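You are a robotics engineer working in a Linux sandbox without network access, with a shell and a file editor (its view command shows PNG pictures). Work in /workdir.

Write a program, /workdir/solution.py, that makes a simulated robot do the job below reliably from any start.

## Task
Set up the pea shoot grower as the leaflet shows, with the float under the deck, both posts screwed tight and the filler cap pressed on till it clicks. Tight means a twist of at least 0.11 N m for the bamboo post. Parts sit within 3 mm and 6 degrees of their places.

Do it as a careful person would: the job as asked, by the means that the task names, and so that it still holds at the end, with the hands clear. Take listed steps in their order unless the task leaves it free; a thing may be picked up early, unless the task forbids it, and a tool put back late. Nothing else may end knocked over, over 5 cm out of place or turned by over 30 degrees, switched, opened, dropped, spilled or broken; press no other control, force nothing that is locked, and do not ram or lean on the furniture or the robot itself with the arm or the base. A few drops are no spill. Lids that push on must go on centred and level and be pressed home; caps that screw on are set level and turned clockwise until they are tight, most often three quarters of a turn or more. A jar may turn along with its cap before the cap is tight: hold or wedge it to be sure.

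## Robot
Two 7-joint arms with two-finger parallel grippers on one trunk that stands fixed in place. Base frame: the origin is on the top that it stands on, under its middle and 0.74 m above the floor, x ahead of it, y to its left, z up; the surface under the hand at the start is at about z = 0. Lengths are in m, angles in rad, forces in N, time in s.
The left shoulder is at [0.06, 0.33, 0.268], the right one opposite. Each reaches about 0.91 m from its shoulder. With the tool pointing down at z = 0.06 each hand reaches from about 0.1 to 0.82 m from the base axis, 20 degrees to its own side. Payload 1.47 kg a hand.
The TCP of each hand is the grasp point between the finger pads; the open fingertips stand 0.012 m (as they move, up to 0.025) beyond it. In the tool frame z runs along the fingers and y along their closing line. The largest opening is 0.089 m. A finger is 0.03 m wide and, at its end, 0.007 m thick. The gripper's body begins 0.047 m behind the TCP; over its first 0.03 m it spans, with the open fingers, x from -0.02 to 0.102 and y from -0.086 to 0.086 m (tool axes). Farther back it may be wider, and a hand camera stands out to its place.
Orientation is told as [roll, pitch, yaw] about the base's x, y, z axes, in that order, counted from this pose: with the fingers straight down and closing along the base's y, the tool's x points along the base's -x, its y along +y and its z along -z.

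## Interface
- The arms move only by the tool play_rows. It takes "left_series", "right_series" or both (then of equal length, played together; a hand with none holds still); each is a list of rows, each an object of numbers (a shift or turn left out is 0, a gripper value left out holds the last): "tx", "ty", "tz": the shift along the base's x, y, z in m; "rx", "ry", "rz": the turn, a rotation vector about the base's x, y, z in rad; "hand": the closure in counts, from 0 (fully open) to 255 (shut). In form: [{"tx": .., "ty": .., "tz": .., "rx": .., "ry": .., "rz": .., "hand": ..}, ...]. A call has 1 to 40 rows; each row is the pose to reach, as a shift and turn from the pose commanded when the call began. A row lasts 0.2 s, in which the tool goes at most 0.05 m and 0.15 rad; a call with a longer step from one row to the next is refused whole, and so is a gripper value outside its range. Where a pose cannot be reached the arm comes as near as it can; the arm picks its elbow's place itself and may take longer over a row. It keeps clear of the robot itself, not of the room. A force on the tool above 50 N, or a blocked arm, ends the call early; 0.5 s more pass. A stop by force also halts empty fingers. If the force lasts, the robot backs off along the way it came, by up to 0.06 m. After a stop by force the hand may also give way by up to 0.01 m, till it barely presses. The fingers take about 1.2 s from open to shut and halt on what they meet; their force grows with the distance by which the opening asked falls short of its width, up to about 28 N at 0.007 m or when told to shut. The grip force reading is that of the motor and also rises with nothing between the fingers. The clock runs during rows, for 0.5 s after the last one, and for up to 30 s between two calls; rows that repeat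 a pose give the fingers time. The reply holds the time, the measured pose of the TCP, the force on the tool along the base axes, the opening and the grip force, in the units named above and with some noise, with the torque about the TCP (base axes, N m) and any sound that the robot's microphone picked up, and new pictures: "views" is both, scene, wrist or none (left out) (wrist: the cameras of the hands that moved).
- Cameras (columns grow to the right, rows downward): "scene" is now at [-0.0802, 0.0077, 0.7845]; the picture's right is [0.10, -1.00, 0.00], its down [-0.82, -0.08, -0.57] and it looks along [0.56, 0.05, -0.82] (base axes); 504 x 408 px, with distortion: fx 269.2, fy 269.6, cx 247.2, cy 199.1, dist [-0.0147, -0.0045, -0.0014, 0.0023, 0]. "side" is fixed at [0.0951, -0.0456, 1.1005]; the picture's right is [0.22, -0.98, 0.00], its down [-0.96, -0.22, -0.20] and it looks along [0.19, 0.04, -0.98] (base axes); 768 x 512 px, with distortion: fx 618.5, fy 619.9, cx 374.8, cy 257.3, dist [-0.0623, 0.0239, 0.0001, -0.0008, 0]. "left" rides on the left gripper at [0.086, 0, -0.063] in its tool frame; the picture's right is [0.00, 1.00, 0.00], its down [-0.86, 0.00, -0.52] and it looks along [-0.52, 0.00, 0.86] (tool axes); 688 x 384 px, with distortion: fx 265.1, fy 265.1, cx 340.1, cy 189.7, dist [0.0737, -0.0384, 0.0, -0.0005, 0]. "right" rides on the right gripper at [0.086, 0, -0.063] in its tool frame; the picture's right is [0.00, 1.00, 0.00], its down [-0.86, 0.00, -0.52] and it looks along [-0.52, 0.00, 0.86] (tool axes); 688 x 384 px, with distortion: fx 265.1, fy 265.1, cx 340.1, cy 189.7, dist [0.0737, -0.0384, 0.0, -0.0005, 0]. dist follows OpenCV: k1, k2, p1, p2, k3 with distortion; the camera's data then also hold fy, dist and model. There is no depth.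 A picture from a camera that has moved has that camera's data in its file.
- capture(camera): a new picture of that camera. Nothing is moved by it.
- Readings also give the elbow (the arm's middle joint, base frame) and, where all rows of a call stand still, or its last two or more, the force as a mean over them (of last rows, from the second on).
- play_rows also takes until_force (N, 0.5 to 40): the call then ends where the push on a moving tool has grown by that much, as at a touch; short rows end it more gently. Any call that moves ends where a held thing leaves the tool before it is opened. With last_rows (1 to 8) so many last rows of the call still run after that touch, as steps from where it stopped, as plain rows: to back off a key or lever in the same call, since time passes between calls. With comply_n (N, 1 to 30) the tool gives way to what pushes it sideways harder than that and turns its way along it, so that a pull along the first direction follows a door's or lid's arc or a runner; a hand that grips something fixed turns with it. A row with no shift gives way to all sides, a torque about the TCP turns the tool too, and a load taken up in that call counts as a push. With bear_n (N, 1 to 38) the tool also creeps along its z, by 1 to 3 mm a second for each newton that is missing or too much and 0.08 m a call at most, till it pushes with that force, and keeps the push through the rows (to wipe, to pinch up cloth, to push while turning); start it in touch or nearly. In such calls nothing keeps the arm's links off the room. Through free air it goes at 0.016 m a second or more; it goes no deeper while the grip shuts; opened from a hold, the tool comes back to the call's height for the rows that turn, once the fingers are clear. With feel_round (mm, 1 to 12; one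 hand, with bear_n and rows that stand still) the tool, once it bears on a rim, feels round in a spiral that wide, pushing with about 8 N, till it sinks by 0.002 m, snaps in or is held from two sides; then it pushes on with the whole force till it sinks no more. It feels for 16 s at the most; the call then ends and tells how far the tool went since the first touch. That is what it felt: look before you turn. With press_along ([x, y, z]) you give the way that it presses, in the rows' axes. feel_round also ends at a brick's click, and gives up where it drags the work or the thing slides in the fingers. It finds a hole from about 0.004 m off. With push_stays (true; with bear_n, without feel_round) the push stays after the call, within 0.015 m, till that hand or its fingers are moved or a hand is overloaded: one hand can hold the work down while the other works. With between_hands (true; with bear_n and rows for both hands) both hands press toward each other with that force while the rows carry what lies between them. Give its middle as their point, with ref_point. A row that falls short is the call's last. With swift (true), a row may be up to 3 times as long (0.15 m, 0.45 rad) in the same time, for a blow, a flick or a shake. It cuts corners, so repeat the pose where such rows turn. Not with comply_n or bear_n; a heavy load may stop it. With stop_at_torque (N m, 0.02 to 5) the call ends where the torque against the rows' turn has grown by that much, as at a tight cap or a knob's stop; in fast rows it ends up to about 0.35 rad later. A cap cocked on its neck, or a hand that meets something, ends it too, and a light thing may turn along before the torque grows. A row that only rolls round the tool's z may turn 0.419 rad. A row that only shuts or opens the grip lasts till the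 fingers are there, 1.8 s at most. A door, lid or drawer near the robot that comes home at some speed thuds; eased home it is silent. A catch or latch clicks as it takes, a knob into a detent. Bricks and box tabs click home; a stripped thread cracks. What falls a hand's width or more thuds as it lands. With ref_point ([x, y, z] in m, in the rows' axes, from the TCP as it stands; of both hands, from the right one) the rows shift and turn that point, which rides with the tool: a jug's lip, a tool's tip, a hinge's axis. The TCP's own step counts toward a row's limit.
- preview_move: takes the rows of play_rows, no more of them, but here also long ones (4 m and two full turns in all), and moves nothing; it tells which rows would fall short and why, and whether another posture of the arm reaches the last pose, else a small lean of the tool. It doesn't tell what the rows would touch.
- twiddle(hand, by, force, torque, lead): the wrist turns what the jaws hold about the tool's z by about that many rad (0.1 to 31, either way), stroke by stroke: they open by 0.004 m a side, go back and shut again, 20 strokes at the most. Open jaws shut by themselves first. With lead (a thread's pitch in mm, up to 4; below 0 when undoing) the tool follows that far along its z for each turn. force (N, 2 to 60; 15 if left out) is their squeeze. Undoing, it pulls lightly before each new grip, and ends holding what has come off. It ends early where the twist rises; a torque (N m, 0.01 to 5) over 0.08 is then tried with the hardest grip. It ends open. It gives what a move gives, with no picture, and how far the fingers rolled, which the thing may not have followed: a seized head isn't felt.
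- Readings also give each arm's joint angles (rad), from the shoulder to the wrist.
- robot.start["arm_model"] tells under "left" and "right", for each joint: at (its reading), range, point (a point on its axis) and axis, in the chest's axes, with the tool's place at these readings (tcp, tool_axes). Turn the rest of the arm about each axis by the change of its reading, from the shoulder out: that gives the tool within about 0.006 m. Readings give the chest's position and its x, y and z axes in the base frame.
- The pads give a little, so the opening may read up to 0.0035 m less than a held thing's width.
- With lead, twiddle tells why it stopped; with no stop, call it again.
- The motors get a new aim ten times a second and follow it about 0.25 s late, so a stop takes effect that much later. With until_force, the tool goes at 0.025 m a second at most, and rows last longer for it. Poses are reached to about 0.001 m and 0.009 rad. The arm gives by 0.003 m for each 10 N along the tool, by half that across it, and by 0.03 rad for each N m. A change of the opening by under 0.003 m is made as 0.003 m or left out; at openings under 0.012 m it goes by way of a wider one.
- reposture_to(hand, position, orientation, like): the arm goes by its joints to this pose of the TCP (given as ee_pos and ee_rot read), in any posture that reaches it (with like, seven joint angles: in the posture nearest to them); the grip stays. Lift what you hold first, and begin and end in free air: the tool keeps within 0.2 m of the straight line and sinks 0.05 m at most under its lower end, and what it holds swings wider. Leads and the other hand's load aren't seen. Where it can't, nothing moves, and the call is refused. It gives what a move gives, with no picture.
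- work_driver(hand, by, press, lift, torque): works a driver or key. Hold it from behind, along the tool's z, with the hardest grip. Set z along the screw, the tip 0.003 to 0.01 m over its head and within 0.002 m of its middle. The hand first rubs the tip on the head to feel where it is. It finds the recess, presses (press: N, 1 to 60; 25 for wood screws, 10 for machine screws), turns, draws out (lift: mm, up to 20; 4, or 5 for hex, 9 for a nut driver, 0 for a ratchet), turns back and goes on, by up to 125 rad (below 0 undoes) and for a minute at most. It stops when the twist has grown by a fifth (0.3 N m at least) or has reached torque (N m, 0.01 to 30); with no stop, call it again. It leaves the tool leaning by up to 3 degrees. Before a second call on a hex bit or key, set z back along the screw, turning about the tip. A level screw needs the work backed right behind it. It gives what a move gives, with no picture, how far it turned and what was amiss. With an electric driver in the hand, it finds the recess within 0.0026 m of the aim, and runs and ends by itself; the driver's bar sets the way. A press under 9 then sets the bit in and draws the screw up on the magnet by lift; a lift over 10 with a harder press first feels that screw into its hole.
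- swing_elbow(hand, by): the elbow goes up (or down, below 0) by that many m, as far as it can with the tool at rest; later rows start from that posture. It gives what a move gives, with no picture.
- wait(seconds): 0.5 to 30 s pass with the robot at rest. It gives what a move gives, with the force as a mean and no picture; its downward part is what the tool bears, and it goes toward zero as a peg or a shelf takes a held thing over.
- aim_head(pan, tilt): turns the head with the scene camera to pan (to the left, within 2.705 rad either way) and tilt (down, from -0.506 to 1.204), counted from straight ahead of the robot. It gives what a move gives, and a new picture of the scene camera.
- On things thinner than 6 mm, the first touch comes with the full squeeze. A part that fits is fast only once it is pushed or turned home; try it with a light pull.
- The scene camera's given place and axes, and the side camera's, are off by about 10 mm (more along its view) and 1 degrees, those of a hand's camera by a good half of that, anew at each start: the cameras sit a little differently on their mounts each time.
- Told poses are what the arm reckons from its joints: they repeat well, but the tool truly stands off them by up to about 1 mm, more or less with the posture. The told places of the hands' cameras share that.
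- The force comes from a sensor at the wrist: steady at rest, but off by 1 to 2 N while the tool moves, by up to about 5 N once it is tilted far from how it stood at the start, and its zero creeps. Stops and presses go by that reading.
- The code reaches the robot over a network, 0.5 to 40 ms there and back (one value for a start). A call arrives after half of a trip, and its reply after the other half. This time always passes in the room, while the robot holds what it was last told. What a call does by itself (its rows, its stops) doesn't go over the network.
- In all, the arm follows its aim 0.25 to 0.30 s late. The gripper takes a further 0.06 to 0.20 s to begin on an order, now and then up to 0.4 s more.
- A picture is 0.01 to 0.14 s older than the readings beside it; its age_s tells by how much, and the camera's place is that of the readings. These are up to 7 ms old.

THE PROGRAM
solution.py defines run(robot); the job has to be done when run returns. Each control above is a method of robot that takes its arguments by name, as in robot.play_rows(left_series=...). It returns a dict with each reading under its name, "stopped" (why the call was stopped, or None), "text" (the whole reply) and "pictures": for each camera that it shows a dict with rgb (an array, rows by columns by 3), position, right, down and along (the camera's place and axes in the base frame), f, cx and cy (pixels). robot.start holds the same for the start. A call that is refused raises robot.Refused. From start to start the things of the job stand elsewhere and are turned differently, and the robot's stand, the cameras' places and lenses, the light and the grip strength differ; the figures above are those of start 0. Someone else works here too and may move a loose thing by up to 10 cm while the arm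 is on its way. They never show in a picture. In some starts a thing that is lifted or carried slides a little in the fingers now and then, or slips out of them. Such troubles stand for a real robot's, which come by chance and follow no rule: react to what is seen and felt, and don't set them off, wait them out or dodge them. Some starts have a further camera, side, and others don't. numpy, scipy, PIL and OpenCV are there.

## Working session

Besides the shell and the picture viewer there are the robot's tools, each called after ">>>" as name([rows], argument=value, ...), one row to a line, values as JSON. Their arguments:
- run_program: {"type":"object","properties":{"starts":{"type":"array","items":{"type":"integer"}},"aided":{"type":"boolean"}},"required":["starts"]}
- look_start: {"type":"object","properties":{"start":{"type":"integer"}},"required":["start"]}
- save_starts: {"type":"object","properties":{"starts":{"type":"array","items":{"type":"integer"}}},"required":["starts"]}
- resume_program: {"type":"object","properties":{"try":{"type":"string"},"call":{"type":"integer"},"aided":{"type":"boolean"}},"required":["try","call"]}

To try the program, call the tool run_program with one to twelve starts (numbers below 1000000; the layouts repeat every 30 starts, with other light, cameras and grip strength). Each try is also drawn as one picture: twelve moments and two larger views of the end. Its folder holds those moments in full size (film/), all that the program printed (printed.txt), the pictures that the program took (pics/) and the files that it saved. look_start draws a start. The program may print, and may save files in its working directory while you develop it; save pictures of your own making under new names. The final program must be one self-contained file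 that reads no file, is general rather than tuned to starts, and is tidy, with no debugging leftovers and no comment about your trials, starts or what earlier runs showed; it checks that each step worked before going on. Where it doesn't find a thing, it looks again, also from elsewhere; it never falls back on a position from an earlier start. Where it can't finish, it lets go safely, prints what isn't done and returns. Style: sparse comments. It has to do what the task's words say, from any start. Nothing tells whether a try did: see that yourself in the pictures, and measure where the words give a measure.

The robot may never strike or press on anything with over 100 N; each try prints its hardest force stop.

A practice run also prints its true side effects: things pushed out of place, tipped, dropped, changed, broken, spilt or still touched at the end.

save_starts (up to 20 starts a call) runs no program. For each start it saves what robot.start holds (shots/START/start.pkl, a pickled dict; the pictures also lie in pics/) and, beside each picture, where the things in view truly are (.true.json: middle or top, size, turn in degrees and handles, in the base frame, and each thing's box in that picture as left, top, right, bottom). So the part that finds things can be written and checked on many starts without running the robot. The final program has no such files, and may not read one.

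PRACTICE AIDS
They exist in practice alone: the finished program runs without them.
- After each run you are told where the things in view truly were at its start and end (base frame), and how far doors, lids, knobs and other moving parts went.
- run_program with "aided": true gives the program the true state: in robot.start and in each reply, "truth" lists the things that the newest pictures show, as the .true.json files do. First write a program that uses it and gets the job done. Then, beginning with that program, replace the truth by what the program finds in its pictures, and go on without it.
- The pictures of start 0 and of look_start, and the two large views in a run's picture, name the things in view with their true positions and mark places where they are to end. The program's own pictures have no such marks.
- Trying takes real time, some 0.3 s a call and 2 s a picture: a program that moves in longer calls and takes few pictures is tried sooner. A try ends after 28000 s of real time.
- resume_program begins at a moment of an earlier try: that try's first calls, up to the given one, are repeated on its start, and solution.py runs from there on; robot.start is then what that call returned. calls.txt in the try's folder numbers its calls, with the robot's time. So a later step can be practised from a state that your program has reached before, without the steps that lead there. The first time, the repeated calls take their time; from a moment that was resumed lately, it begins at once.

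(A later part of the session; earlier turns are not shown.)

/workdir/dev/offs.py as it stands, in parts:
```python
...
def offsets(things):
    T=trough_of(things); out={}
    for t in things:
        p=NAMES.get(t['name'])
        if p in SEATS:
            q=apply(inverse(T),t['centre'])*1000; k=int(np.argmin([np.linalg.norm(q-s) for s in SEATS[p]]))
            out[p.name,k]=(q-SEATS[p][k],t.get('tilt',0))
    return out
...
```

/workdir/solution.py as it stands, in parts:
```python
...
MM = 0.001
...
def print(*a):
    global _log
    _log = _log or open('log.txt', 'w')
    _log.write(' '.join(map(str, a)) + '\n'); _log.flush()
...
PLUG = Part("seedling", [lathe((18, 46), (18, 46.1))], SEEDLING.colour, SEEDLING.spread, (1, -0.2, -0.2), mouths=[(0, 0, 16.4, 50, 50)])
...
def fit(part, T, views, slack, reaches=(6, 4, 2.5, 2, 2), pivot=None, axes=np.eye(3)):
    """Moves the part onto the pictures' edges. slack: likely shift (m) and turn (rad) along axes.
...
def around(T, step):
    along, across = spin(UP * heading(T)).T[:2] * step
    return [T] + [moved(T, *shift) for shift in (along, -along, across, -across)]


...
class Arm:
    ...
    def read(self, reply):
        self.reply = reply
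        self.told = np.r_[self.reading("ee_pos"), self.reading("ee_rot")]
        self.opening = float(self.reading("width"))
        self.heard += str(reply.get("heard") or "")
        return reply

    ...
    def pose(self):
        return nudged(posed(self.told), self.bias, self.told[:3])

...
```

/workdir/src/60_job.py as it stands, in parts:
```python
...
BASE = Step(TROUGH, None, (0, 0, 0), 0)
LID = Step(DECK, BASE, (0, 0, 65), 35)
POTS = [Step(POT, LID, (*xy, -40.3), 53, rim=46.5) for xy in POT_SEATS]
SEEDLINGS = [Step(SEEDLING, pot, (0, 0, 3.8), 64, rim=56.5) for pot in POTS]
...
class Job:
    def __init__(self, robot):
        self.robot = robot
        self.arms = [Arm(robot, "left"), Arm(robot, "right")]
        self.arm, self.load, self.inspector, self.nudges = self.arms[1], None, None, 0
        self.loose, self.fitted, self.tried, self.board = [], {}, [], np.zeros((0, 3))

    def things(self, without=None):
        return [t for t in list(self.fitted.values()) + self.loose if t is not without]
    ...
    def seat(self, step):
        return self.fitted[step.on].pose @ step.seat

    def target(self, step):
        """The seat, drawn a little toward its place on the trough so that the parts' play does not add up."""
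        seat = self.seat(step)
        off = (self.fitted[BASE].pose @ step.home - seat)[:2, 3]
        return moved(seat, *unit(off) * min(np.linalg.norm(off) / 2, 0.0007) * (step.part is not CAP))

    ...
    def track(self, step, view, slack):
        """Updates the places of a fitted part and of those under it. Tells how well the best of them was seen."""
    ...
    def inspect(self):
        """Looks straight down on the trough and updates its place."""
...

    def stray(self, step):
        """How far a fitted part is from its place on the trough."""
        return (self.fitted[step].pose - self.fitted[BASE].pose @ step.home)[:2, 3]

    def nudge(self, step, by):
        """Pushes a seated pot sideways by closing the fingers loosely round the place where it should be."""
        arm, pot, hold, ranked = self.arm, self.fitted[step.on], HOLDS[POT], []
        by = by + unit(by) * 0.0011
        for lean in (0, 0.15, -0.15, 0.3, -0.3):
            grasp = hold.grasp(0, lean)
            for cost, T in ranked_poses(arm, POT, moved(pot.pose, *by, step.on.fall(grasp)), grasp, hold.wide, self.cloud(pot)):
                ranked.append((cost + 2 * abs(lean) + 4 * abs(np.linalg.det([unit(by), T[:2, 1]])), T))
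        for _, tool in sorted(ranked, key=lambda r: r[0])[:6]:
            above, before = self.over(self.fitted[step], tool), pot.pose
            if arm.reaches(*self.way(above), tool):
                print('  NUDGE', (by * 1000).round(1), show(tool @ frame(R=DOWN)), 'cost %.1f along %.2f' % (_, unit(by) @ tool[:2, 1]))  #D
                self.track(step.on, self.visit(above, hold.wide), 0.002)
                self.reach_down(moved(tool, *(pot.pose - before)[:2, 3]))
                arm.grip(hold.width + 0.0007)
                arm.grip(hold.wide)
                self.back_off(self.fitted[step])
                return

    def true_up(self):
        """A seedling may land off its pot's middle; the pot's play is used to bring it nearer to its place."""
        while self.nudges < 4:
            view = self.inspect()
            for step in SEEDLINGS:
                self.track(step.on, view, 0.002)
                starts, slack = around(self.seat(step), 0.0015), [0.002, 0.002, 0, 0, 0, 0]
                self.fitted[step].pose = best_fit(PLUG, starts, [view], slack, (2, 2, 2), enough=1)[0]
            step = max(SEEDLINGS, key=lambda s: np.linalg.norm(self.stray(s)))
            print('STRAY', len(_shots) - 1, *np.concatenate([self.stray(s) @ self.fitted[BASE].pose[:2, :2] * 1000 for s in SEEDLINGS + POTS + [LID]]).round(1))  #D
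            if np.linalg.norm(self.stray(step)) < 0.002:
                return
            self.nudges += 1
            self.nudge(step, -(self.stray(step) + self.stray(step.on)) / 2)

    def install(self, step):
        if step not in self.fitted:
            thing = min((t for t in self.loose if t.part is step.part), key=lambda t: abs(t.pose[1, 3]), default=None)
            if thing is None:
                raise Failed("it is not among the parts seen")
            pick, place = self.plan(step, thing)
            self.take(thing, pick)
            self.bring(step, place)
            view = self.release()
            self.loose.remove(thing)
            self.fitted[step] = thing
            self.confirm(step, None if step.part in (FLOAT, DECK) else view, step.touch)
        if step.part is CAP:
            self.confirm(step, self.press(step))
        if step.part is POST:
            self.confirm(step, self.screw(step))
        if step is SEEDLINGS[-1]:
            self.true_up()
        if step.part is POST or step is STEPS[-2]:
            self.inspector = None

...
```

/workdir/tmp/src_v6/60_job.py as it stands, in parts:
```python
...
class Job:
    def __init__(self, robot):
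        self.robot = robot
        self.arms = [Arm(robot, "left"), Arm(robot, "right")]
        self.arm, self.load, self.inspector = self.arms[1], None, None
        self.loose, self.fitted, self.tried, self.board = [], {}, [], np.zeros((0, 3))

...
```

```bash
cd /workdir && python3 - <<'E'
p='src/60_job.py'; s=open(p).read()
old=s[s.index("    def true_up(self):"):s.index("    def install(self, step):")]
new='''    def true_up(self):
        """A seedling may land off its pot's middle; the pot's play is used to bring it nearer to its place."""
        while True:
            view = self.inspect()
            for step in SEEDLINGS:
                self.track(step.on, view, 0.002)
                fits = [fit(PLUG, T, [view], [0.002, 0.002, 0, 0, 0, 0], (2, 2, 2)) for T in around(self.seat(step), 0.0015)]
                self.fitted[step].pose = max(fits, key=lambda f: f[1])[0]
            self.strays = {step: (self.fitted[step].pose - self.home(step))[:2, 3] for step in POTS + SEEDLINGS}
            step = max(SEEDLINGS, key=lambda s: np.linalg.norm(self.strays[s]))
            print('STRAY', len(_shots) - 1, *np.concatenate([(self.fitted[s].pose - self.home(s))[:2, 3] @ self.fitted[BASE].pose[:2, :2] * 1000 for s in SEEDLINGS + POTS + [LID]]).round(1))  #D
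            if np.linalg.norm(self.strays[step]) < 0.002 or self.nudges == 4:
                return
            self.nudges += 1
            self.nudge(step, -(self.strays[step] + self.strays[step.on]) / 2)

'''
s=s.replace(old,new)
old=s[s.index("    def stray(self, step):"):s.index("    def nudge(self, step, by):")]
s=s.replace(old,"")
s=s.replace('''    def target(self, step):
''','''    def home(self, step):
        return self.fitted[BASE].pose @ step.home

    def target(self, step):
''')
s=s.replace('''        off = (self.fitted[BASE].pose @ step.home - seat)[:2, 3]
''','''        off = -self.strays.get(step.on, (seat - self.home(step))[:2, 3])
''')
s=s.replace("self.arm, self.load, self.inspector, self.nudges = self.arms[1], None, None, 0","self.arm, self.load, self.inspector = self.arms[1], None, None")
s=s.replace('''[], {}, [], np.zeros((0, 3))
''','''[], {}, [], np.zeros((0, 3))
        self.strays, self.nudges = {}, 0
''')
s=s.replace('''        """Pushes a seated pot sideways by closing the fingers loosely round the place where it should be."""''','''        """Pushes a seedling's pot sideways by closing the fingers loosely round the place where it should be."""''')
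open(p,'w').write(s)
E
python3 dev/build.py final && diff tmp/final_v6.py solution.py; python3 -m pyflakes solution.py 2>/dev/null; grep -n "print(" solution.py; cp solution.py tmp/final_v7.py
```

```text
171a172
> PLUG = Part("seedling", [lathe((18, 46), (18, 46.1))], SEEDLING.colour, SEEDLING.spread, (1, -0.2, -0.2), mouths=[(0, 0, 16.4, 50, 50)])
757a759
> SEEDLINGS = [Step(SEEDLING, pot, (0, 0, 3.8), 64, rim=56.5) for pot in POTS]
759,760c761
<          + [Step(POST, BASE, (*xy, 72), 26, touch=4.2) for xy in STUDS] + POTS
<          + [Step(SEEDLING, pot, (0, 0, 3.8), 64, rim=56.5) for pot in POTS]
---
>          + [Step(POST, BASE, (*xy, 72), 26, touch=4.2) for xy in STUDS] + POTS + SEEDLINGS
779a781
>         self.strays, self.nudges = {}, 0
792a795,797
>     def home(self, step):
>         return self.fitted[BASE].pose @ step.home
> 
796c801
<         off = (self.fitted[BASE].pose @ step.home - seat)[:2, 3]
---
>         off = -self.strays.get(step.on, (seat - self.home(step))[:2, 3])
1110a1116,1148
>     def nudge(self, step, by):
>         """Pushes a seedling's pot sideways by closing the fingers loosely round the place where it should be."""
>         arm, pot, hold, ranked = self.arm, self.fitted[step.on], HOLDS[POT], []
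>         by = by + unit(by) * 0.0011
>         for lean in (0, 0.15, -0.15, 0.3, -0.3):
>             grasp = hold.grasp(0, lean)
>             for cost, T in ranked_poses(arm, POT, moved(pot.pose, *by, step.on.fall(grasp)), grasp, hold.wide, self.cloud(pot)):
>                 ranked.append((cost + 2 * abs(lean) + 4 * abs(np.linalg.det([unit(by), T[:2, 1]])), T))
>         for _, tool in sorted(ranked, key=lambda r: r[0])[:6]:
>             above, before = self.over(self.fitted[step], tool), pot.pose
>             if arm.reaches(*self.way(above), tool):
>                 self.track(step.on, self.visit(above, hold.wide), 0.002)
>                 self.reach_down(moved(tool, *(pot.pose - before)[:2, 3]))
>                 arm.grip(hold.width + 0.0007)
>                 arm.grip(hold.wide)
>                 self.back_off(self.fitted[step])
>                 return
> 
>     def true_up(self):
>         """A seedling may land off its pot's middle; the pot's play is used to bring it nearer to its place."""
>         while True:
>             view = self.inspect()
>             for step in SEEDLINGS:
>                 self.track(step.on, view, 0.002)
>                 fits = [fit(PLUG, T, [view], [0.002, 0.002, 0, 0, 0, 0], (2, 2, 2)) for T in around(self.seat(step), 0.0015)]
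>                 self.fitted[step].pose = max(fits, key=lambda f: f[1])[0]
>             self.strays = {step: (self.fitted[step].pose - self.home(step))[:2, 3] for step in POTS + SEEDLINGS}
>             step = max(SEEDLINGS, key=lambda s: np.linalg.norm(self.strays[s]))
>             if np.linalg.norm(self.strays[step]) < 0.002 or self.nudges == 4:
>                 return
>             self.nudges += 1
>             self.nudge(step, -(self.strays[step] + self.strays[step.on]) / 2)
> 
1126a1165,1166
>         if step is SEEDLINGS[-1]:
>             self.true_up()
1218:                print(f"{step.part.name}: {trouble}")
1230:        print(f"Stopped: {trouble}. Not done: {', '.join(step.part.name for step in todo)}.")
1235:            print(f"The hand is not clear: {trouble}")
```

```bash
cd /workdir && python3 - <<'E'
p='src/60_job.py'; s=open(p).read()
s=s.replace('''            if np.linalg.norm(self.strays[step]) < 0.002 or self.nudges == 4:
                return
''','''            worst = np.linalg.norm(self.strays[step])
            if worst < 0.002:
                return
            if self.nudges == 4:
                print(f"seedling: left {worst / MM:.1f} mm off its place")
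                return
''')
open(p,'w').write(s)
E
python3 dev/build.py final && cp solution.py tmp/final_v7.py && python3 -c "import solution; print('ok')" && grep -n "open(\|pickle\|#D" solution.py; md5sum solution.py
```

```text
ok
82d4a0e70dcb39b99913e919f1014833  solution.py
```

>>> run_program(starts=[133,134,135,136,137,138,140,141,142,143,147,152])

```text
start 133: the program ran to its end; ended at 760 s after 260 calls; force stops 0; side effects: none; picture: runs/037_start133/film.png
truly, at the start (base frame, m): grower trough middle [0.381, 0.014, 0.043], turned -18.0 degrees; water float middle [0.258, 0.309, 0.045], turned -91.0 degrees; pot deck middle [0.459, 0.341, 0.031], turned -91.0 degrees; plant pot middle [0.347, -0.206, 0.032], turned -92.0 degrees; seedling middle [0.242, -0.203, 0.041], turned -92.0 degrees; seedling dome middle [0.452, -0.208, 0.043], turned -92.0 degrees; plant pot middle [0.345, -0.291, 0.032], turned -92.0 degrees; seedling middle [0.24, -0.288, 0.041], turned -92.0 degrees; seedling dome middle [0.45, -0.293, 0.043], turned -92.0 degrees; plant pot middle [0.342, -0.375, 0.032], turned -92.0 degrees; seedling middle [0.237, -0.373, 0.041], turned -92.0 degrees; seedling dome middle [0.447, -0.378, 0.043], turned -92.0 degrees; bamboo rail middle [0.354, 0.342, 0.018], turned -91.0 degrees; filler cap middle [0.257, 0.249, 0.012], turned -91.0 degrees; bamboo post middle [0.26, 0.439, 0.07], turned -91.0 degrees; bamboo post middle [0.259, 0.374, 0.07], turned -91.0 degrees
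truly, at the end (base frame, m): grower trough middle [0.381, 0.015, 0.043], turned -18.0 degrees; water float middle [0.404, -0.042, 0.049], turned -64.0 degrees; pot deck middle [0.376, 0.0, 0.075], turned -18.0 degrees; plant pot middle [0.305, 0.037, 0.053], turned 161.0 degrees; seedling middle [0.307, 0.039, 0.066], turned -125.0 degrees; seedling dome middle [0.306, 0.037, 0.108], turned -124.0 degrees; plant pot middle [0.38, 0.013, 0.053], turned -48.0 degrees; seedling middle [0.38, 0.012, 0.066], turned -79.0 degrees; seedling dome middle [0.38, 0.013, 0.108], turned -50.0 degrees; plant pot middle [0.453, -0.01, 0.053], turned -79.0 degrees; seedling middle [0.455, -0.01, 0.066], turned -140.0 degrees; seedling dome middle [0.454, -0.011, 0.108], turned -140.0 degrees; bamboo rail middle [0.399, 0.068, 0.193], turned 162.0 degrees; filler cap middle [0.329, -0.017, 0.084], turned -123.0 degrees; bamboo post middle [0.494, 0.038, 0.138], turned -150.0 degrees; bamboo post middle [0.304, 0.1, 0.138], turned -162.0 degrees
filler cap: it is no longer where it was seen
filler cap: the fingers did not get there

start 134: the program ran to its end; ended at 698 s after 229 calls; force stops 0; side effects: none; picture: runs/037_start134/film.png
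truly, at the start (base frame, m): grower trough middle [0.34, -0.023, 0.043], turned 123.0 degrees; water float middle [0.199, 0.255, 0.045], turned -91.0 degrees; pot deck middle [0.399, 0.287, 0.031], turned -91.0 degrees; plant pot middle [0.305, -0.26, 0.032], turned -91.0 degrees; seedling middle [0.2, -0.259, 0.041], turned -91.0 degrees; seedling dome middle [0.41, -0.261, 0.043], turned -91.0 degrees; plant pot middle [0.304, -0.345, 0.032], turned -91.0 degrees; seedling middle [0.199, -0.343, 0.041], turned -91.0 degrees; seedling dome middle [0.409, -0.346, 0.043], turned -91.0 degrees; plant pot middle [0.303, -0.43, 0.032], turned -91.0 degrees; seedling middle [0.198, -0.428, 0.041], turned -91.0 degrees; seedling dome middle [0.408, -0.431, 0.043], turned -91.0 degrees; bamboo rail middle [0.294, 0.288, 0.018], turned -91.0 degrees; filler cap middle [0.198, 0.195, 0.012], turned -91.0 degrees; bamboo post middle [0.2, 0.385, 0.07], turned -91.0 degrees; bamboo post middle [0.199, 0.32, 0.07], turned -91.0 degrees
truly, at the end (base frame, m): grower trough middle [0.34, -0.023, 0.043], turned 123.0 degrees; water float middle [0.359, 0.035, 0.049], turned -119.0 degrees; pot deck middle [0.353, -0.016, 0.075], turned 123.0 degrees; plant pot middle [0.383, -0.089, 0.053], turned 33.0 degrees; seedling middle [0.383, -0.089, 0.066], turned -91.0 degrees; seedling dome middle [0.384, -0.089, 0.108], turned -72.0 degrees; plant pot middle [0.341, -0.024, 0.053], turned -42.0 degrees; seedling middle [0.342, -0.023, 0.066], turned -45.0 degrees; seedling dome middle [0.341, -0.023, 0.108], turned -43.0 degrees; plant pot middle [0.3, 0.041, 0.053], turned -14.0 degrees; seedling middle [0.299, 0.042, 0.066], turned 0.0 degrees; seedling dome middle [0.299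, 0.041, 0.108], turned -28.0 degrees; bamboo rail middle [0.292, -0.053, 0.193], turned -57.0 degrees; filler cap middle [0.4, -0.032, 0.084], turned -104.0 degrees; bamboo post middle [0.238, 0.03, 0.138], turned -177.0 degrees; bamboo post middle [0.347, -0.138, 0.138], turned -141.0 degrees

start 135: the program ran to its end; ended at 722 s after 236 calls; force stops 0; side effects: none; picture: runs/037_start135/film.png
truly, at the start (base frame, m): grower trough middle [0.338, 0.013, 0.043], turned -146.0 degrees; water float middle [0.242, 0.303, 0.045], turned -96.0 degrees; pot deck middle [0.444, 0.317, 0.031], turned -96.0 degrees; plant pot middle [0.363, -0.195, 0.032], turned -90.0 degrees; seedling middle [0.258, -0.195, 0.041], turned -90.0 degrees; seedling dome middle [0.468, -0.195, 0.043], turned -90.0 degrees; plant pot middle [0.363, -0.28, 0.032], turned -90.0 degrees; seedling middle [0.258, -0.28, 0.041], turned -90.0 degrees; seedling dome middle [0.468, -0.28, 0.043], turned -90.0 degrees; plant pot middle [0.363, -0.365, 0.032], turned -90.0 degrees; seedling middle [0.258, -0.365, 0.041], turned -90.0 degrees; seedling dome middle [0.468, -0.365, 0.043], turned -90.0 degrees; bamboo rail middle [0.34, 0.328, 0.018], turned -96.0 degrees; filler cap middle [0.235, 0.243, 0.012], turned -96.0 degrees; bamboo post middle [0.255, 0.432, 0.07], turned -96.0 degrees; bamboo post middle [0.248, 0.367, 0.07], turned -96.0 degrees
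truly, at the end (base frame, m): grower trough middle [0.338, 0.013, 0.043], turned -146.0 degrees; water float middle [0.28, 0.03, 0.049], turned 162.0 degrees; pot deck middle [0.33, 0.025, 0.075], turned -146.0 degrees; plant pot middle [0.402, 0.056, 0.053], turned -26.0 degrees; seedling middle [0.404, 0.057, 0.066], turned -115.0 degrees; seedling dome middle [0.403, 0.056, 0.108], turned -41.0 degrees; plant pot middle [0.337, 0.014, 0.053], turned -26.0 degrees; seedling middle [0.337, 0.013, 0.066], turned -54.0 degrees; seedling dome middle [0.337, 0.014, 0.108], turned -41.0 degrees; plant pot middle [0.273, -0.03, 0.053], turned -56.0 degrees; seedling middle [0.274, -0.029, 0.066], turned -14.0 degrees; seedling dome middle [0.274, -0.03, 0.108], turned -27.0 degrees; bamboo rail middle [0.37, -0.034, 0.193], turned -146.0 degrees; filler cap middle [0.345, 0.072, 0.084], turned -107.0 degrees; bamboo post middle [0.286, -0.09, 0.138], turned 179.0 degrees; bamboo post middle [0.453, 0.021, 0.138], turned -150.0 degrees
dome: it is no longer where it was seen

start 136: the program ran to its end; ended at 781 s after 267 calls; force stops 0; side effects: none; picture: runs/037_start136/film.png
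truly, at the start (base frame, m): grower trough middle [0.339, -0.007, 0.043], turned -175.0 degrees; water float middle [0.226, 0.243, 0.045], turned -93.0 degrees; pot deck middle [0.428, 0.268, 0.031], turned -93.0 degrees; plant pot middle [0.341, -0.206, 0.032], turned -90.0 degrees; seedling middle [0.236, -0.206, 0.041], turned -90.0 degrees; seedling dome middle [0.446, -0.207, 0.043], turned -90.0 degrees; plant pot middle [0.34, -0.291, 0.032], turned -90.0 degrees; seedling middle [0.235, -0.291, 0.041], turned -90.0 degrees; seedling dome middle [0.445, -0.292, 0.043], turned -90.0 degrees; plant pot middle [0.34, -0.376, 0.032], turned -90.0 degrees; seedling middle [0.235, -0.376, 0.041], turned -90.0 degrees; seedling dome middle [0.445, -0.377, 0.043], turned -90.0 degrees; bamboo rail middle [0.323, 0.273, 0.018], turned -93.0 degrees; filler cap middle [0.223, 0.183, 0.012], turned -93.0 degrees; bamboo post middle [0.233, 0.373, 0.07], turned -93.0 degrees; bamboo post middle [0.23, 0.308, 0.07], turned -93.0 degrees
truly, at the end (base frame, m): grower trough middle [0.339, -0.006, 0.043], turned -175.0 degrees; water float middle [0.296, 0.036, 0.049], turned -43.0 degrees; pot deck middle [0.337, 0.008, 0.075], turned -175.0 degrees; plant pot middle [0.416, 0.001, 0.053], turned -70.0 degrees; seedling middle [0.416, 0.0, 0.066], turned -40.0 degrees; seedling dome middle [0.417, 0.001, 0.108], turned -55.0 degrees; plant pot middle [0.337, -0.006, 0.053], turned -40.0 degrees; seedling middle [0.337, -0.006, 0.066], turned -55.0 degrees; seedling dome middle [0.337, -0.005, 0.108], turned -40.0 degrees; plant pot middle [0.26, -0.014, 0.053], turned 16.0 degrees; seedling middle [0.261, -0.015, 0.066], turned -10.0 degrees; seedling dome middle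 [0.26, -0.013, 0.108], turned -25.0 degrees; bamboo rail middle [0.343, -0.063, 0.193], turned -175.0 degrees; filler cap middle [0.373, 0.042, 0.084], turned -87.0 degrees; bamboo post middle [0.244, -0.072, 0.138], turned -172.0 degrees; bamboo post middle [0.443, -0.054, 0.138], turned -116.0 degrees
deck: it does not go onto its seat
post: its seat is not to be seen

start 137: the program ran to its end; ended at 734 s after 242 calls; force stops 0; side effects: none; picture: runs/037_start137/film.png
truly, at the start (base frame, m): grower trough middle [0.332, -0.022, 0.043], turned -171.0 degrees; water float middle [0.242, 0.328, 0.045], turned -95.0 degrees; pot deck middle [0.444, 0.346, 0.031], turned -95.0 degrees; plant pot middle [0.354, -0.209, 0.032], turned -90.0 degrees; seedling middle [0.249, -0.208, 0.041], turned -90.0 degrees; seedling dome middle [0.459, -0.209, 0.043], turned -90.0 degrees; plant pot middle [0.353, -0.294, 0.032], turned -90.0 degrees; seedling middle [0.248, -0.293, 0.041], turned -90.0 degrees; seedling dome middle [0.458, -0.294, 0.043], turned -90.0 degrees; plant pot middle [0.353, -0.379, 0.032], turned -90.0 degrees; seedling middle [0.248, -0.378, 0.041], turned -90.0 degrees; seedling dome middle [0.458, -0.379, 0.043], turned -90.0 degrees; bamboo rail middle [0.34, 0.355, 0.018], turned -95.0 degrees; filler cap middle [0.237, 0.269, 0.012], turned -95.0 degrees; bamboo post middle [0.253, 0.458, 0.07], turned -95.0 degrees; bamboo post middle [0.248, 0.393, 0.07], turned -95.0 degrees
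truly, at the end (base frame, m): grower trough middle [0.332, -0.022, 0.043], turned -172.0 degrees; water float middle [0.287, 0.018, 0.049], turned -42.0 degrees; pot deck middle [0.329, -0.009, 0.075], turned -172.0 degrees; plant pot middle [0.408, -0.011, 0.053], turned -67.0 degrees; seedling middle [0.408, -0.011, 0.066], turned -37.0 degrees; seedling dome middle [0.408, -0.01, 0.108], turned -66.0 degrees; plant pot middle [0.332, -0.022, 0.053], turned -36.0 degrees; seedling middle [0.33, -0.022, 0.066], turned -44.0 degrees; seedling dome middle [0.332, -0.021, 0.108], turned -51.0 degrees; plant pot middle [0.254, -0.034, 0.053], turned 23.0 degrees; seedling middle [0.256, -0.035, 0.066], turned -9.0 degrees; seedling dome middle [0.255, -0.034, 0.108], turned -22.0 degrees; bamboo rail middle [0.34, -0.079, 0.193], turned -171.0 degrees; filler cap middle [0.363, 0.028, 0.084], turned -116.0 degrees; bamboo post middle [0.241, -0.094, 0.138], turned 173.0 degrees; bamboo post middle [0.439, -0.064, 0.138], turned -154.0 degrees
pot: it is no longer where it was seen

start 138: the program ran to its end; ended at 688 s after 231 calls; force stops 0; side effects: none; picture: runs/037_start138/film.png
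truly, at the start (base frame, m): grower trough middle [0.372, 0.067, 0.043], turned -162.0 degrees; water float middle [0.263, 0.295, 0.045], turned -90.0 degrees; pot deck middle [0.463, 0.33, 0.031], turned -90.0 degrees; plant pot middle [0.338, -0.208, 0.032], turned -84.0 degrees; seedling middle [0.234, -0.219, 0.041], turned -84.0 degrees; seedling dome middle [0.443, -0.196, 0.043], turned -84.0 degrees; plant pot middle [0.364, -0.296, 0.032], turned -48.0 degrees; seedling middle [0.243, -0.303, 0.041], turned -84.0 degrees; seedling dome middle [0.452, -0.281, 0.043], turned -84.0 degrees; plant pot middle [0.357, -0.377, 0.032], turned -84.0 degrees; seedling middle [0.252, -0.388, 0.041], turned -84.0 degrees; seedling dome middle [0.461, -0.365, 0.043], turned -84.0 degrees; bamboo rail middle [0.358, 0.33, 0.018], turned -90.0 degrees; filler cap middle [0.263, 0.235, 0.012], turned -90.0 degrees; bamboo post middle [0.263, 0.425, 0.07], turned -90.0 degrees; bamboo post middle [0.263, 0.36, 0.07], turned -90.0 degrees
truly, at the end (base frame, m): grower trough middle [0.373, 0.067, 0.043], turned -162.0 degrees; water float middle [0.321, 0.099, 0.049], turned -133.0 degrees; pot deck middle [0.368, 0.08, 0.075], turned -162.0 degrees; plant pot middle [0.446, 0.089, 0.053], turned -51.0 degrees; seedling middle [0.446, 0.09, 0.066], turned -53.0 degrees; seedling dome middle [0.447, 0.089, 0.108], turned -51.0 degrees; plant pot middle [0.372, 0.067, 0.053], turned -1.0 degrees; seedling middle [0.373, 0.066, 0.066], turned -53.0 degrees; seedling dome middle [0.372, 0.067, 0.108], turned -37.0 degrees; plant pot middle [0.299, 0.044, 0.053], turned 24.0 degrees; seedling middle [0.299, 0.043, 0.066], turned -9.0 degrees; seedling dome middle [0.299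, 0.044, 0.108], turned -19.0 degrees; bamboo rail middle [0.391, 0.012, 0.193], turned -162.0 degrees; filler cap middle [0.396, 0.121, 0.084], turned -103.0 degrees; bamboo post middle [0.294, -0.018, 0.138], turned -174.0 degrees; bamboo post middle [0.485, 0.042, 0.138], turned -127.0 degrees

start 140: the program ran to its end; ended at 725 s after 236 calls; force stops 0; side effects: none; picture: runs/037_start140/film.png
truly, at the start (base frame, m): grower trough middle [0.334, 0.028, 0.043], turned -112.0 degrees; water float middle [0.258, 0.297, 0.045], turned -90.0 degrees; pot deck middle [0.459, 0.331, 0.031], turned -91.0 degrees; plant pot middle [0.358, -0.2, 0.032], turned -89.0 degrees; seedling middle [0.253, -0.201, 0.041], turned -89.0 degrees; seedling dome middle [0.463, -0.199, 0.043], turned -89.0 degrees; plant pot middle [0.325, -0.293, 0.032], turned -139.0 degrees; seedling middle [0.254, -0.286, 0.041], turned -89.0 degrees; seedling dome middle [0.464, -0.284, 0.043], turned -89.0 degrees; plant pot middle [0.36, -0.37, 0.032], turned -89.0 degrees; seedling middle [0.255, -0.371, 0.041], turned -89.0 degrees; seedling dome middle [0.465, -0.369, 0.043], turned -89.0 degrees; bamboo rail middle [0.354, 0.331, 0.018], turned -90.0 degrees; filler cap middle [0.258, 0.237, 0.012], turned -90.0 degrees; bamboo post middle [0.259, 0.427, 0.07], turned -90.0 degrees; bamboo post middle [0.259, 0.362, 0.07], turned -90.0 degrees
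truly, at the end (base frame, m): grower trough middle [0.334, 0.028, 0.043], turned -112.0 degrees; water float middle [0.276, 0.009, 0.049], turned -143.0 degrees; pot deck middle [0.32, 0.033, 0.075], turned -112.0 degrees; plant pot middle [0.362, 0.1, 0.053], turned 38.0 degrees; seedling middle [0.362, 0.099, 0.066], turned -68.0 degrees; seedling dome middle [0.363, 0.101, 0.108], turned -7.0 degrees; plant pot middle [0.333, 0.028, 0.053], turned -158.0 degrees; seedling middle [0.332, 0.028, 0.066], turned -34.0 degrees; seedling dome middle [0.333, 0.029, 0.108], turned -37.0 degrees; plant pot middle [0.303, -0.044, 0.053], turned -37.0 degrees; seedling middle [0.304, -0.043, 0.066], turned 21.0 degrees; seedling dome middle [0.303, -0.044, 0.108], turned -22.0 degrees; bamboo rail middle [0.387, 0.007, 0.193], turned -112.0 degrees; filler cap middle [0.307, 0.081, 0.084], turned -114.0 degrees; bamboo post middle [0.349, -0.086, 0.138], turned -169.0 degrees; bamboo post middle [0.424, 0.099, 0.138], turned -124.0 degrees
pot: it is no longer where it was seen

start 141: the program ran to its end; ended at 793 s after 274 calls; force stops 0; side effects: none; picture: runs/037_start141/film.png
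truly, at the start (base frame, m): grower trough middle [0.348, 0.034, 0.043], turned -163.0 degrees; water float middle [0.242, 0.307, 0.045], turned -94.0 degrees; pot deck middle [0.444, 0.328, 0.031], turned -94.0 degrees; plant pot middle [0.345, -0.218, 0.032], turned -87.0 degrees; seedling middle [0.241, -0.224, 0.041], turned -87.0 degrees; seedling dome middle [0.45, -0.212, 0.043], turned -87.0 degrees; plant pot middle [0.383, -0.311, 0.032], turned -179.0 degrees; seedling middle [0.245, -0.309, 0.041], turned -87.0 degrees; seedling dome middle [0.455, -0.297, 0.043], turned -87.0 degrees; plant pot middle [0.355, -0.388, 0.032], turned -87.0 degrees; seedling middle [0.25, -0.394, 0.041], turned -87.0 degrees; seedling dome middle [0.46, -0.382, 0.043], turned -87.0 degrees; bamboo rail middle [0.339, 0.335, 0.018], turned -94.0 degrees; filler cap middle [0.238, 0.248, 0.012], turned -94.0 degrees; bamboo post middle [0.252, 0.437, 0.07], turned -94.0 degrees; bamboo post middle [0.247, 0.372, 0.07], turned -94.0 degrees
truly, at the end (base frame, m): grower trough middle [0.344, 0.033, 0.043], turned -164.0 degrees; water float middle [0.293, 0.067, 0.049], turned -37.0 degrees; pot deck middle [0.34, 0.046, 0.075], turned -164.0 degrees; plant pot middle [0.418, 0.055, 0.053], turned -56.0 degrees; seedling middle [0.419, 0.055, 0.066], turned -38.0 degrees; seedling dome middle [0.418, 0.055, 0.108], turned -55.0 degrees; plant pot middle [0.343, 0.032, 0.053], turned -117.0 degrees; seedling middle [0.344, 0.032, 0.066], turned -39.0 degrees; seedling dome middle [0.343, 0.032, 0.108], turned -41.0 degrees; plant pot middle [0.269, 0.01, 0.053], turned 34.0 degrees; seedling middle [0.269, 0.011, 0.066], turned -9.0 degrees; seedling dome middle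 [0.269, 0.01, 0.108], turned -26.0 degrees; bamboo rail middle [0.36, -0.022, 0.193], turned -164.0 degrees; filler cap middle [0.369, 0.087, 0.084], turned -108.0 degrees; bamboo post middle [0.264, -0.05, 0.138], turned -178.0 degrees; bamboo post middle [0.456, 0.006, 0.138], turned -130.0 degrees
post: its seat is not to be seen
post: it does not go onto its seat

start 142: the program ran to its end; ended at 703 s after 232 calls; force stops 0; side effects: none; picture: runs/037_start142/film.png
truly, at the start (base frame, m): grower trough middle [0.364, -0.064, 0.043], turned -166.0 degrees; water float middle [0.248, 0.193, 0.045], turned -93.0 degrees; pot deck middle [0.45, 0.218, 0.031], turned -93.0 degrees; plant pot middle [0.343, -0.295, 0.032], turned -88.0 degrees; seedling middle [0.238, -0.299, 0.041], turned -88.0 degrees; seedling dome middle [0.448, -0.291, 0.043], turned -88.0 degrees; plant pot middle [0.347, -0.38, 0.032], turned -88.0 degrees; seedling middle [0.242, -0.384, 0.041], turned -88.0 degrees; seedling dome middle [0.451, -0.376, 0.043], turned -88.0 degrees; plant pot middle [0.35, -0.465, 0.032], turned -88.0 degrees; seedling middle [0.245, -0.469, 0.041], turned -88.0 degrees; seedling dome middle [0.455, -0.461, 0.043], turned -88.0 degrees; bamboo rail middle [0.345, 0.223, 0.018], turned -93.0 degrees; filler cap middle [0.245, 0.133, 0.012], turned -93.0 degrees; bamboo post middle [0.255, 0.323, 0.07], turned -93.0 degrees; bamboo post middle [0.252, 0.258, 0.07], turned -93.0 degrees
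truly, at the end (base frame, m): grower trough middle [0.364, -0.065, 0.043], turned -166.0 degrees; water float middle [0.314, -0.028, 0.049], turned -20.0 degrees; pot deck middle [0.361, -0.051, 0.075], turned -166.0 degrees; plant pot middle [0.44, -0.047, 0.053], turned -58.0 degrees; seedling middle [0.438, -0.047, 0.066], turned -28.0 degrees; seedling dome middle [0.439, -0.047, 0.108], turned -44.0 degrees; plant pot middle [0.363, -0.064, 0.053], turned -25.0 degrees; seedling middle [0.362, -0.063, 0.066], turned -35.0 degrees; seedling dome middle [0.363, -0.064, 0.108], turned -44.0 degrees; plant pot middle [0.287, -0.083, 0.053], turned 15.0 degrees; seedling middle [0.288, -0.083, 0.066], turned 0.0 degrees; seedling dome middle [0.287, -0.083, 0.108], turned -31.0 degrees; bamboo rail middle [0.377, -0.121, 0.193], turned -166.0 degrees; filler cap middle [0.392, -0.012, 0.084], turned -93.0 degrees; bamboo post middle [0.28, -0.144, 0.138], turned -151.0 degrees; bamboo post middle [0.475, -0.097, 0.138], turned -123.0 degrees

start 143: the program ran to its end; ended at 698 s after 231 calls; force stops 0; side effects: none; picture: runs/037_start143/film.png
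truly, at the start (base frame, m): grower trough middle [0.341, 0.008, 0.043], turned -158.0 degrees; water float middle [0.249, 0.311, 0.045], turned -94.0 degrees; pot deck middle [0.451, 0.331, 0.031], turned -95.0 degrees; plant pot middle [0.352, -0.203, 0.032], turned -98.0 degrees; seedling middle [0.248, -0.188, 0.041], turned -98.0 degrees; seedling dome middle [0.456, -0.218, 0.043], turned -98.0 degrees; plant pot middle [0.34, -0.287, 0.032], turned -98.0 degrees; seedling middle [0.236, -0.272, 0.041], turned -98.0 degrees; seedling dome middle [0.444, -0.302, 0.043], turned -98.0 degrees; plant pot middle [0.328, -0.371, 0.032], turned -98.0 degrees; seedling middle [0.224, -0.356, 0.041], turned -98.0 degrees; seedling dome middle [0.432, -0.386, 0.043], turned -98.0 degrees; bamboo rail middle [0.346, 0.339, 0.018], turned -94.0 degrees; filler cap middle [0.244, 0.252, 0.012], turned -94.0 degrees; bamboo post middle [0.259, 0.441, 0.07], turned -94.0 degrees; bamboo post middle [0.254, 0.376, 0.07], turned -94.0 degrees
truly, at the end (base frame, m): grower trough middle [0.341, 0.008, 0.043], turned -158.0 degrees; water float middle [0.288, 0.037, 0.049], turned 167.0 degrees; pot deck middle [0.336, 0.021, 0.075], turned -158.0 degrees; plant pot middle [0.414, 0.037, 0.053], turned -62.0 degrees; seedling middle [0.413, 0.037, 0.066], turned 10.0 degrees; seedling dome middle [0.414, 0.037, 0.108], turned -61.0 degrees; plant pot middle [0.34, 0.009, 0.053], turned -45.0 degrees; seedling middle [0.34, 0.008, 0.066], turned -82.0 degrees; seedling dome middle [0.34, 0.008, 0.108], turned -47.0 degrees; plant pot middle [0.269, -0.021, 0.053], turned -63.0 degrees; seedling middle [0.269, -0.021, 0.066], turned -28.0 degrees; seedling dome middle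 [0.27, -0.021, 0.108], turned -31.0 degrees; bamboo rail middle [0.363, -0.045, 0.193], turned -158.0 degrees; filler cap middle [0.361, 0.064, 0.084], turned -117.0 degrees; bamboo post middle [0.27, -0.082, 0.138], turned 170.0 degrees; bamboo post middle [0.455, -0.008, 0.138], turned -147.0 degrees

start 147: the program ran to its end; ended at 699 s after 243 calls; force stops 0; side effects: none; picture: runs/037_start147/film.png
truly, at the start (base frame, m): grower trough middle [0.325, 0.116, 0.043], turned 13.0 degrees; water float middle [0.236, 0.374, 0.045], turned -91.0 degrees; pot deck middle [0.436, 0.406, 0.031], turned -91.0 degrees; plant pot middle [0.337, -0.141, 0.032], turned -89.0 degrees; seedling middle [0.232, -0.144, 0.041], turned -89.0 degrees; seedling dome middle [0.442, -0.139, 0.043], turned -89.0 degrees; plant pot middle [0.339, -0.226, 0.032], turned -89.0 degrees; seedling middle [0.234, -0.229, 0.041], turned -89.0 degrees; seedling dome middle [0.444, -0.224, 0.043], turned -89.0 degrees; plant pot middle [0.341, -0.311, 0.032], turned -89.0 degrees; seedling middle [0.236, -0.314, 0.041], turned -89.0 degrees; seedling dome middle [0.446, -0.309, 0.043], turned -89.0 degrees; bamboo rail middle [0.314, 0.426, 0.016], turned -110.0 degrees; filler cap middle [0.235, 0.314, 0.012], turned -91.0 degrees; bamboo post middle [0.238, 0.504, 0.07], turned -91.0 degrees; bamboo post middle [0.237, 0.439, 0.07], turned -91.0 degrees
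truly, at the end (base frame, m): grower trough middle [0.324, 0.119, 0.043], turned 11.0 degrees; water float middle [0.371, 0.08, 0.049], turned -34.0 degrees; pot deck middle [0.326, 0.103, 0.075], turned 11.0 degrees; plant pot middle [0.246, 0.101, 0.053], turned -170.0 degrees; seedling middle [0.247, 0.103, 0.066], turned -113.0 degrees; seedling dome middle [0.247, 0.101, 0.108], turned -93.0 degrees; plant pot middle [0.324, 0.117, 0.053], turned -47.0 degrees; seedling middle [0.324, 0.115, 0.066], turned -95.0 degrees; seedling dome middle [0.324, 0.117, 0.108], turned -32.0 degrees; plant pot middle [0.399, 0.132, 0.053], turned -52.0 degrees; seedling middle [0.401, 0.133, 0.066], turned -137.0 degrees; seedling dome middle [0.4, 0.132, 0.108], turned -123.0 degrees; bamboo rail middle [0.314, 0.175, 0.193], turned -169.0 degrees; filler cap middle [0.294, 0.065, 0.084], turned -140.0 degrees; bamboo post middle [0.411, 0.194, 0.138], turned -147.0 degrees; bamboo post middle [0.215, 0.155, 0.138], turned -162.0 degrees

start 152: the program ran to its end; ended at 682 s after 228 calls; force stops 0; side effects: none; picture: runs/037_start152/film.png
truly, at the start (base frame, m): grower trough middle [0.323, -0.002, 0.043], turned -162.0 degrees; water float middle [0.25, 0.257, 0.045], turned -81.0 degrees; pot deck middle [0.442, 0.322, 0.031], turned -81.0 degrees; plant pot middle [0.346, -0.192, 0.032], turned -86.0 degrees; seedling middle [0.242, -0.2, 0.041], turned -86.0 degrees; seedling dome middle [0.451, -0.184, 0.043], turned -86.0 degrees; plant pot middle [0.368, -0.284, 0.032], turned -84.0 degrees; seedling middle [0.248, -0.285, 0.041], turned -86.0 degrees; seedling dome middle [0.457, -0.269, 0.043], turned -86.0 degrees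; plant pot middle [0.359, -0.362, 0.032], turned -86.0 degrees; seedling middle [0.254, -0.37, 0.041], turned -86.0 degrees; seedling dome middle [0.464, -0.354, 0.043], turned -86.0 degrees; bamboo rail middle [0.338, 0.306, 0.018], turned -81.0 degrees; filler cap middle [0.259, 0.197, 0.012], turned -81.0 degrees; bamboo post middle [0.23, 0.385, 0.07], turned -81.0 degrees; bamboo post middle [0.24, 0.321, 0.07], turned -81.0 degrees
truly, at the end (base frame, m): grower trough middle [0.323, -0.002, 0.043], turned -162.0 degrees; water float middle [0.272, 0.03, 0.049], turned -33.0 degrees; pot deck middle [0.319, 0.012, 0.075], turned -162.0 degrees; plant pot middle [0.397, 0.023, 0.053], turned -52.0 degrees; seedling middle [0.398, 0.023, 0.066], turned 8.0 degrees; seedling dome middle [0.397, 0.024, 0.108], turned -53.0 degrees; plant pot middle [0.323, -0.001, 0.053], turned -36.0 degrees; seedling middle [0.323, -0.001, 0.066], turned -54.0 degrees; seedling dome middle [0.323, -0.002, 0.108], turned -38.0 degrees; plant pot middle [0.248, -0.026, 0.053], turned 23.0 degrees; seedling middle [0.25, -0.026, 0.066], turned -7.0 degrees; seedling dome middle [0.248, -0.026, 0.108], turned -23.0 degrees; bamboo rail middle [0.341, -0.056, 0.193], turned -161.0 degrees; filler cap middle [0.346, 0.053, 0.084], turned -94.0 degrees; bamboo post middle [0.246, -0.088, 0.138], turned -161.0 degrees; bamboo post middle [0.436, -0.025, 0.138], turned -120.0 degrees
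```

```bash
cd /workdir && md5sum solution.py && cat > tmp/d37.py <<'E'
import sys; sys.argv=sys.argv[:1]
exec(open('/workdir/dev/offs.py').read().split("if __name__")[0])
# trough x y yaw | float | deck | (pot seed dome)x3 | rail | cap | post post
D="""133 381 15 -18 404 -42 376 0 305 37 307 39 306 37 380 13 380 12 380 13 453 -10 455 -10 454 -11 399 68 329 -17 494 38 304 100
134 340 -23 123 359 35 353 -16 383 -89 383 -89 384 -89 341 -24 342 -23 341 -23 300 41 299 42 299 41 292 -53 400 -32 238 30 347 -138
135 338 13 -146 280 30 330 25 402 56 404 57 403 56 337 14 337 13 337 14 273 -30 274 -29 274 -30 370 -34 345 72 286 -90 453 21
136 339 -6 -175 296 36 337 8 416 1 416 0 417 1 337 -6 337 -6 337 -5 260 -14 261 -15 260 -13 343 -63 373 42 244 -72 443 -54
137 332 -22 -172 287 18 329 -9 408 -11 408 -11 408 -10 332 -22 330 -22 332 -21 254 -34 256 -35 255 -34 340 -79 363 28 241 -94 439 -64
138 373 67 -162 321 99 368 80 446 89 446 90 447 89 372 67 373 66 372 67 299 44 299 43 299 44 391 12 396 121 294 -18 485 42
140 334 28 -112 276 9 320 33 362 100 362 99 363 101 333 28 332 28 333 29 303 -44 304 -43 303 -44 387 7 307 81 349 -86 424 99
141 344 33 -164 293 67 340 46 418 55 419 55 418 55 343 32 344 32 343 32 269 10 269 11 269 10 360 -22 369 87 264 -50 456 6
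142 364 -65 -166 314 -28 361 -51 440 -47 438 -47 439 -47 363 -64 362 -63 363 -64 287 -83 288 -83 287 -83 377 -121 392 -12 280 -144 475 -97
143 341 8 -158 288 37 336 21 414 37 413 37 414 37 340 9 340 8 340 8 269 -21 269 -21 270 -21 363 -45 361 64 270 -82 455 -8
147 324 119 11 371 80 326 103 246 101 247 103 247 101 324 117 324 115 324 117 399 132 401 133 400 132 314 175 294 65 411 194 215 155
152 323 -2 -162 272 30 319 12 397 23 398 23 397 24 323 -1 323 -1 323 -2 248 -26 250 -26 248 -26 341 -56 346 53 246 -88 436 -25"""
for l in D.splitlines():
    v=np.array(l.split(),float); th=[dict(name='grower trough',centre=np.r_[v[1:3],43]/1000,yaw=v[3])]
    names=[('water float',49),('pot deck',75)]+[('plant pot',53),('seedling',66),('seedling dome',108)]*3+[('bamboo rail',193),('filler cap',84)]+[('bamboo post',138)]*2
    th+=[dict(name=n,centre=np.r_[p,z]/1000) for (n,z),p in zip(names,v[4:].reshape(-1,2))]
    o=offsets(th); assert len(o)==15
    rel=max(np.linalg.norm(o[n,k][0]-o['pot',k][0]) for n in('seedling','dome') for k in range(3))
    print(int(v[0]),' '.join('%s %.1f'%(n,max(np.linalg.norm(x[0]) for (a,k),x in o.items() if a==n)) for n in sorted({a for a,k in o})),'| vs pot %.1f'%rel)
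E
python3 tmp/d37.py; ls runs/037_start133; head -c 900 runs/037_start133/calls.txt; echo; grep -c . runs/037_start133/calls.txt; grep -i "twiddle\|bear_n" runs/037_start133/calls.txt | cut -c1-250
```

```text
82d4a0e70dcb39b99913e919f1014833  solution.py
133 deck 0.8 dome 1.6 filler cap 1.4 float 0.5 post 0.2 pot 2.4 rail 1.1 seedling 2.1 | vs pot 2.8
134 deck 1.2 dome 1.7 filler cap 1.4 float 0.5 post 0.2 pot 2.0 rail 1.1 seedling 1.6 | vs pot 1.4
135 deck 0.6 dome 1.4 filler cap 0.3 float 0.7 post 0.3 pot 0.9 rail 0.7 seedling 2.1 | vs pot 2.2
136 deck 0.8 dome 1.7 filler cap 0.7 float 1.2 post 0.3 pot 2.4 rail 0.7 seedling 3.0 | vs pot 1.4
137 deck 1.5 dome 1.1 filler cap 0.5 float 0.7 post 0.5 pot 1.5 rail 0.2 seedling 2.4 | vs pot 2.2
138 deck 0.9 dome 1.9 filler cap 0.6 float 0.9 post 0.4 pot 1.8 rail 1.3 seedling 1.7 | vs pot 1.4
140 deck 0.6 dome 1.3 filler cap 0.8 float 0.7 post 0.3 pot 0.9 rail 0.6 seedling 1.1 | vs pot 1.4
141 deck 1.2 dome 2.2 filler cap 0.5 float 0.7 post 0.2 pot 2.2 rail 0.1 seedling 1.8 | vs pot 1.0
142 deck 0.7 dome 1.6 filler cap 1.0 float 1.4 post 0.3 pot 1.6 rail 0.7 seedling 2.1 | vs pot 2.0
143 deck 0.9 dome 1.5 filler cap 1.0 float 0.3 post 0.5 pot 1.4 rail 0.6 seedling 1.2 | vs pot 1.0
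147 deck 1.4 dome 2.1 filler cap 1.8 float 0.3 post 0.2 pot 2.8 rail 1.1 seedling 2.8 | vs pot 2.2
152 deck 0.6 dome 1.2 filler cap 0.4 float 0.6 post 0.2 pot 1.2 rail 0.4 seedling 1.7 | vs pot 2.0
calls.txt
film
film.png
pics
printed.txt
solution.py
1 2.0 s play_rows
2 4.0 s play_rows
3 6.2 s play_rows
4 8.4 s play_rows
5 10.8 s play_rows
6 13.0 s play_rows
7 15.4 s play_rows
8 17.6 s play_rows
9 19.6 s play_rows
10 22.2 s play_rows
11 25.6 s play_rows
12 33.4 s play_rows
13 35.2 s swing_elbow
14 38.2 s play_rows
15 40.4 s play_rows
16 42.4 s play_rows
17 44.8 s play_rows
18 47.0 s play_rows
19 49.4 s play_rows
20 51.6 s play_rows
21 53.6 s play_rows
22 56.2 s play_rows
23 59.6 s play_rows
24 70.8 s preview_move
25 73.4 s play_rows
26 73.6 s preview_move
27 76.8 s play_rows
28 77.6 s play_rows
29 80.0 s play_rows
30 81.5 s play_rows
31 86.6 s play_rows
32 87.4 s play_rows
33 92.6 s play_rows
34 93.8 s play_rows
35 95.6 s play_rows
36 95.7 s preview_move
37 99.7 s play_rows
38 99.9 s preview_move
39 102.7 s play_rows
40 103.5 s play_rows
41 105.5 s play_rows
42 107.1 s play_rows
43 112.1 s play_rows
44 113.6 s play_rows
45 119.7 s pl
260
104 308.0 s twiddle
123 421.2 s twiddle
```

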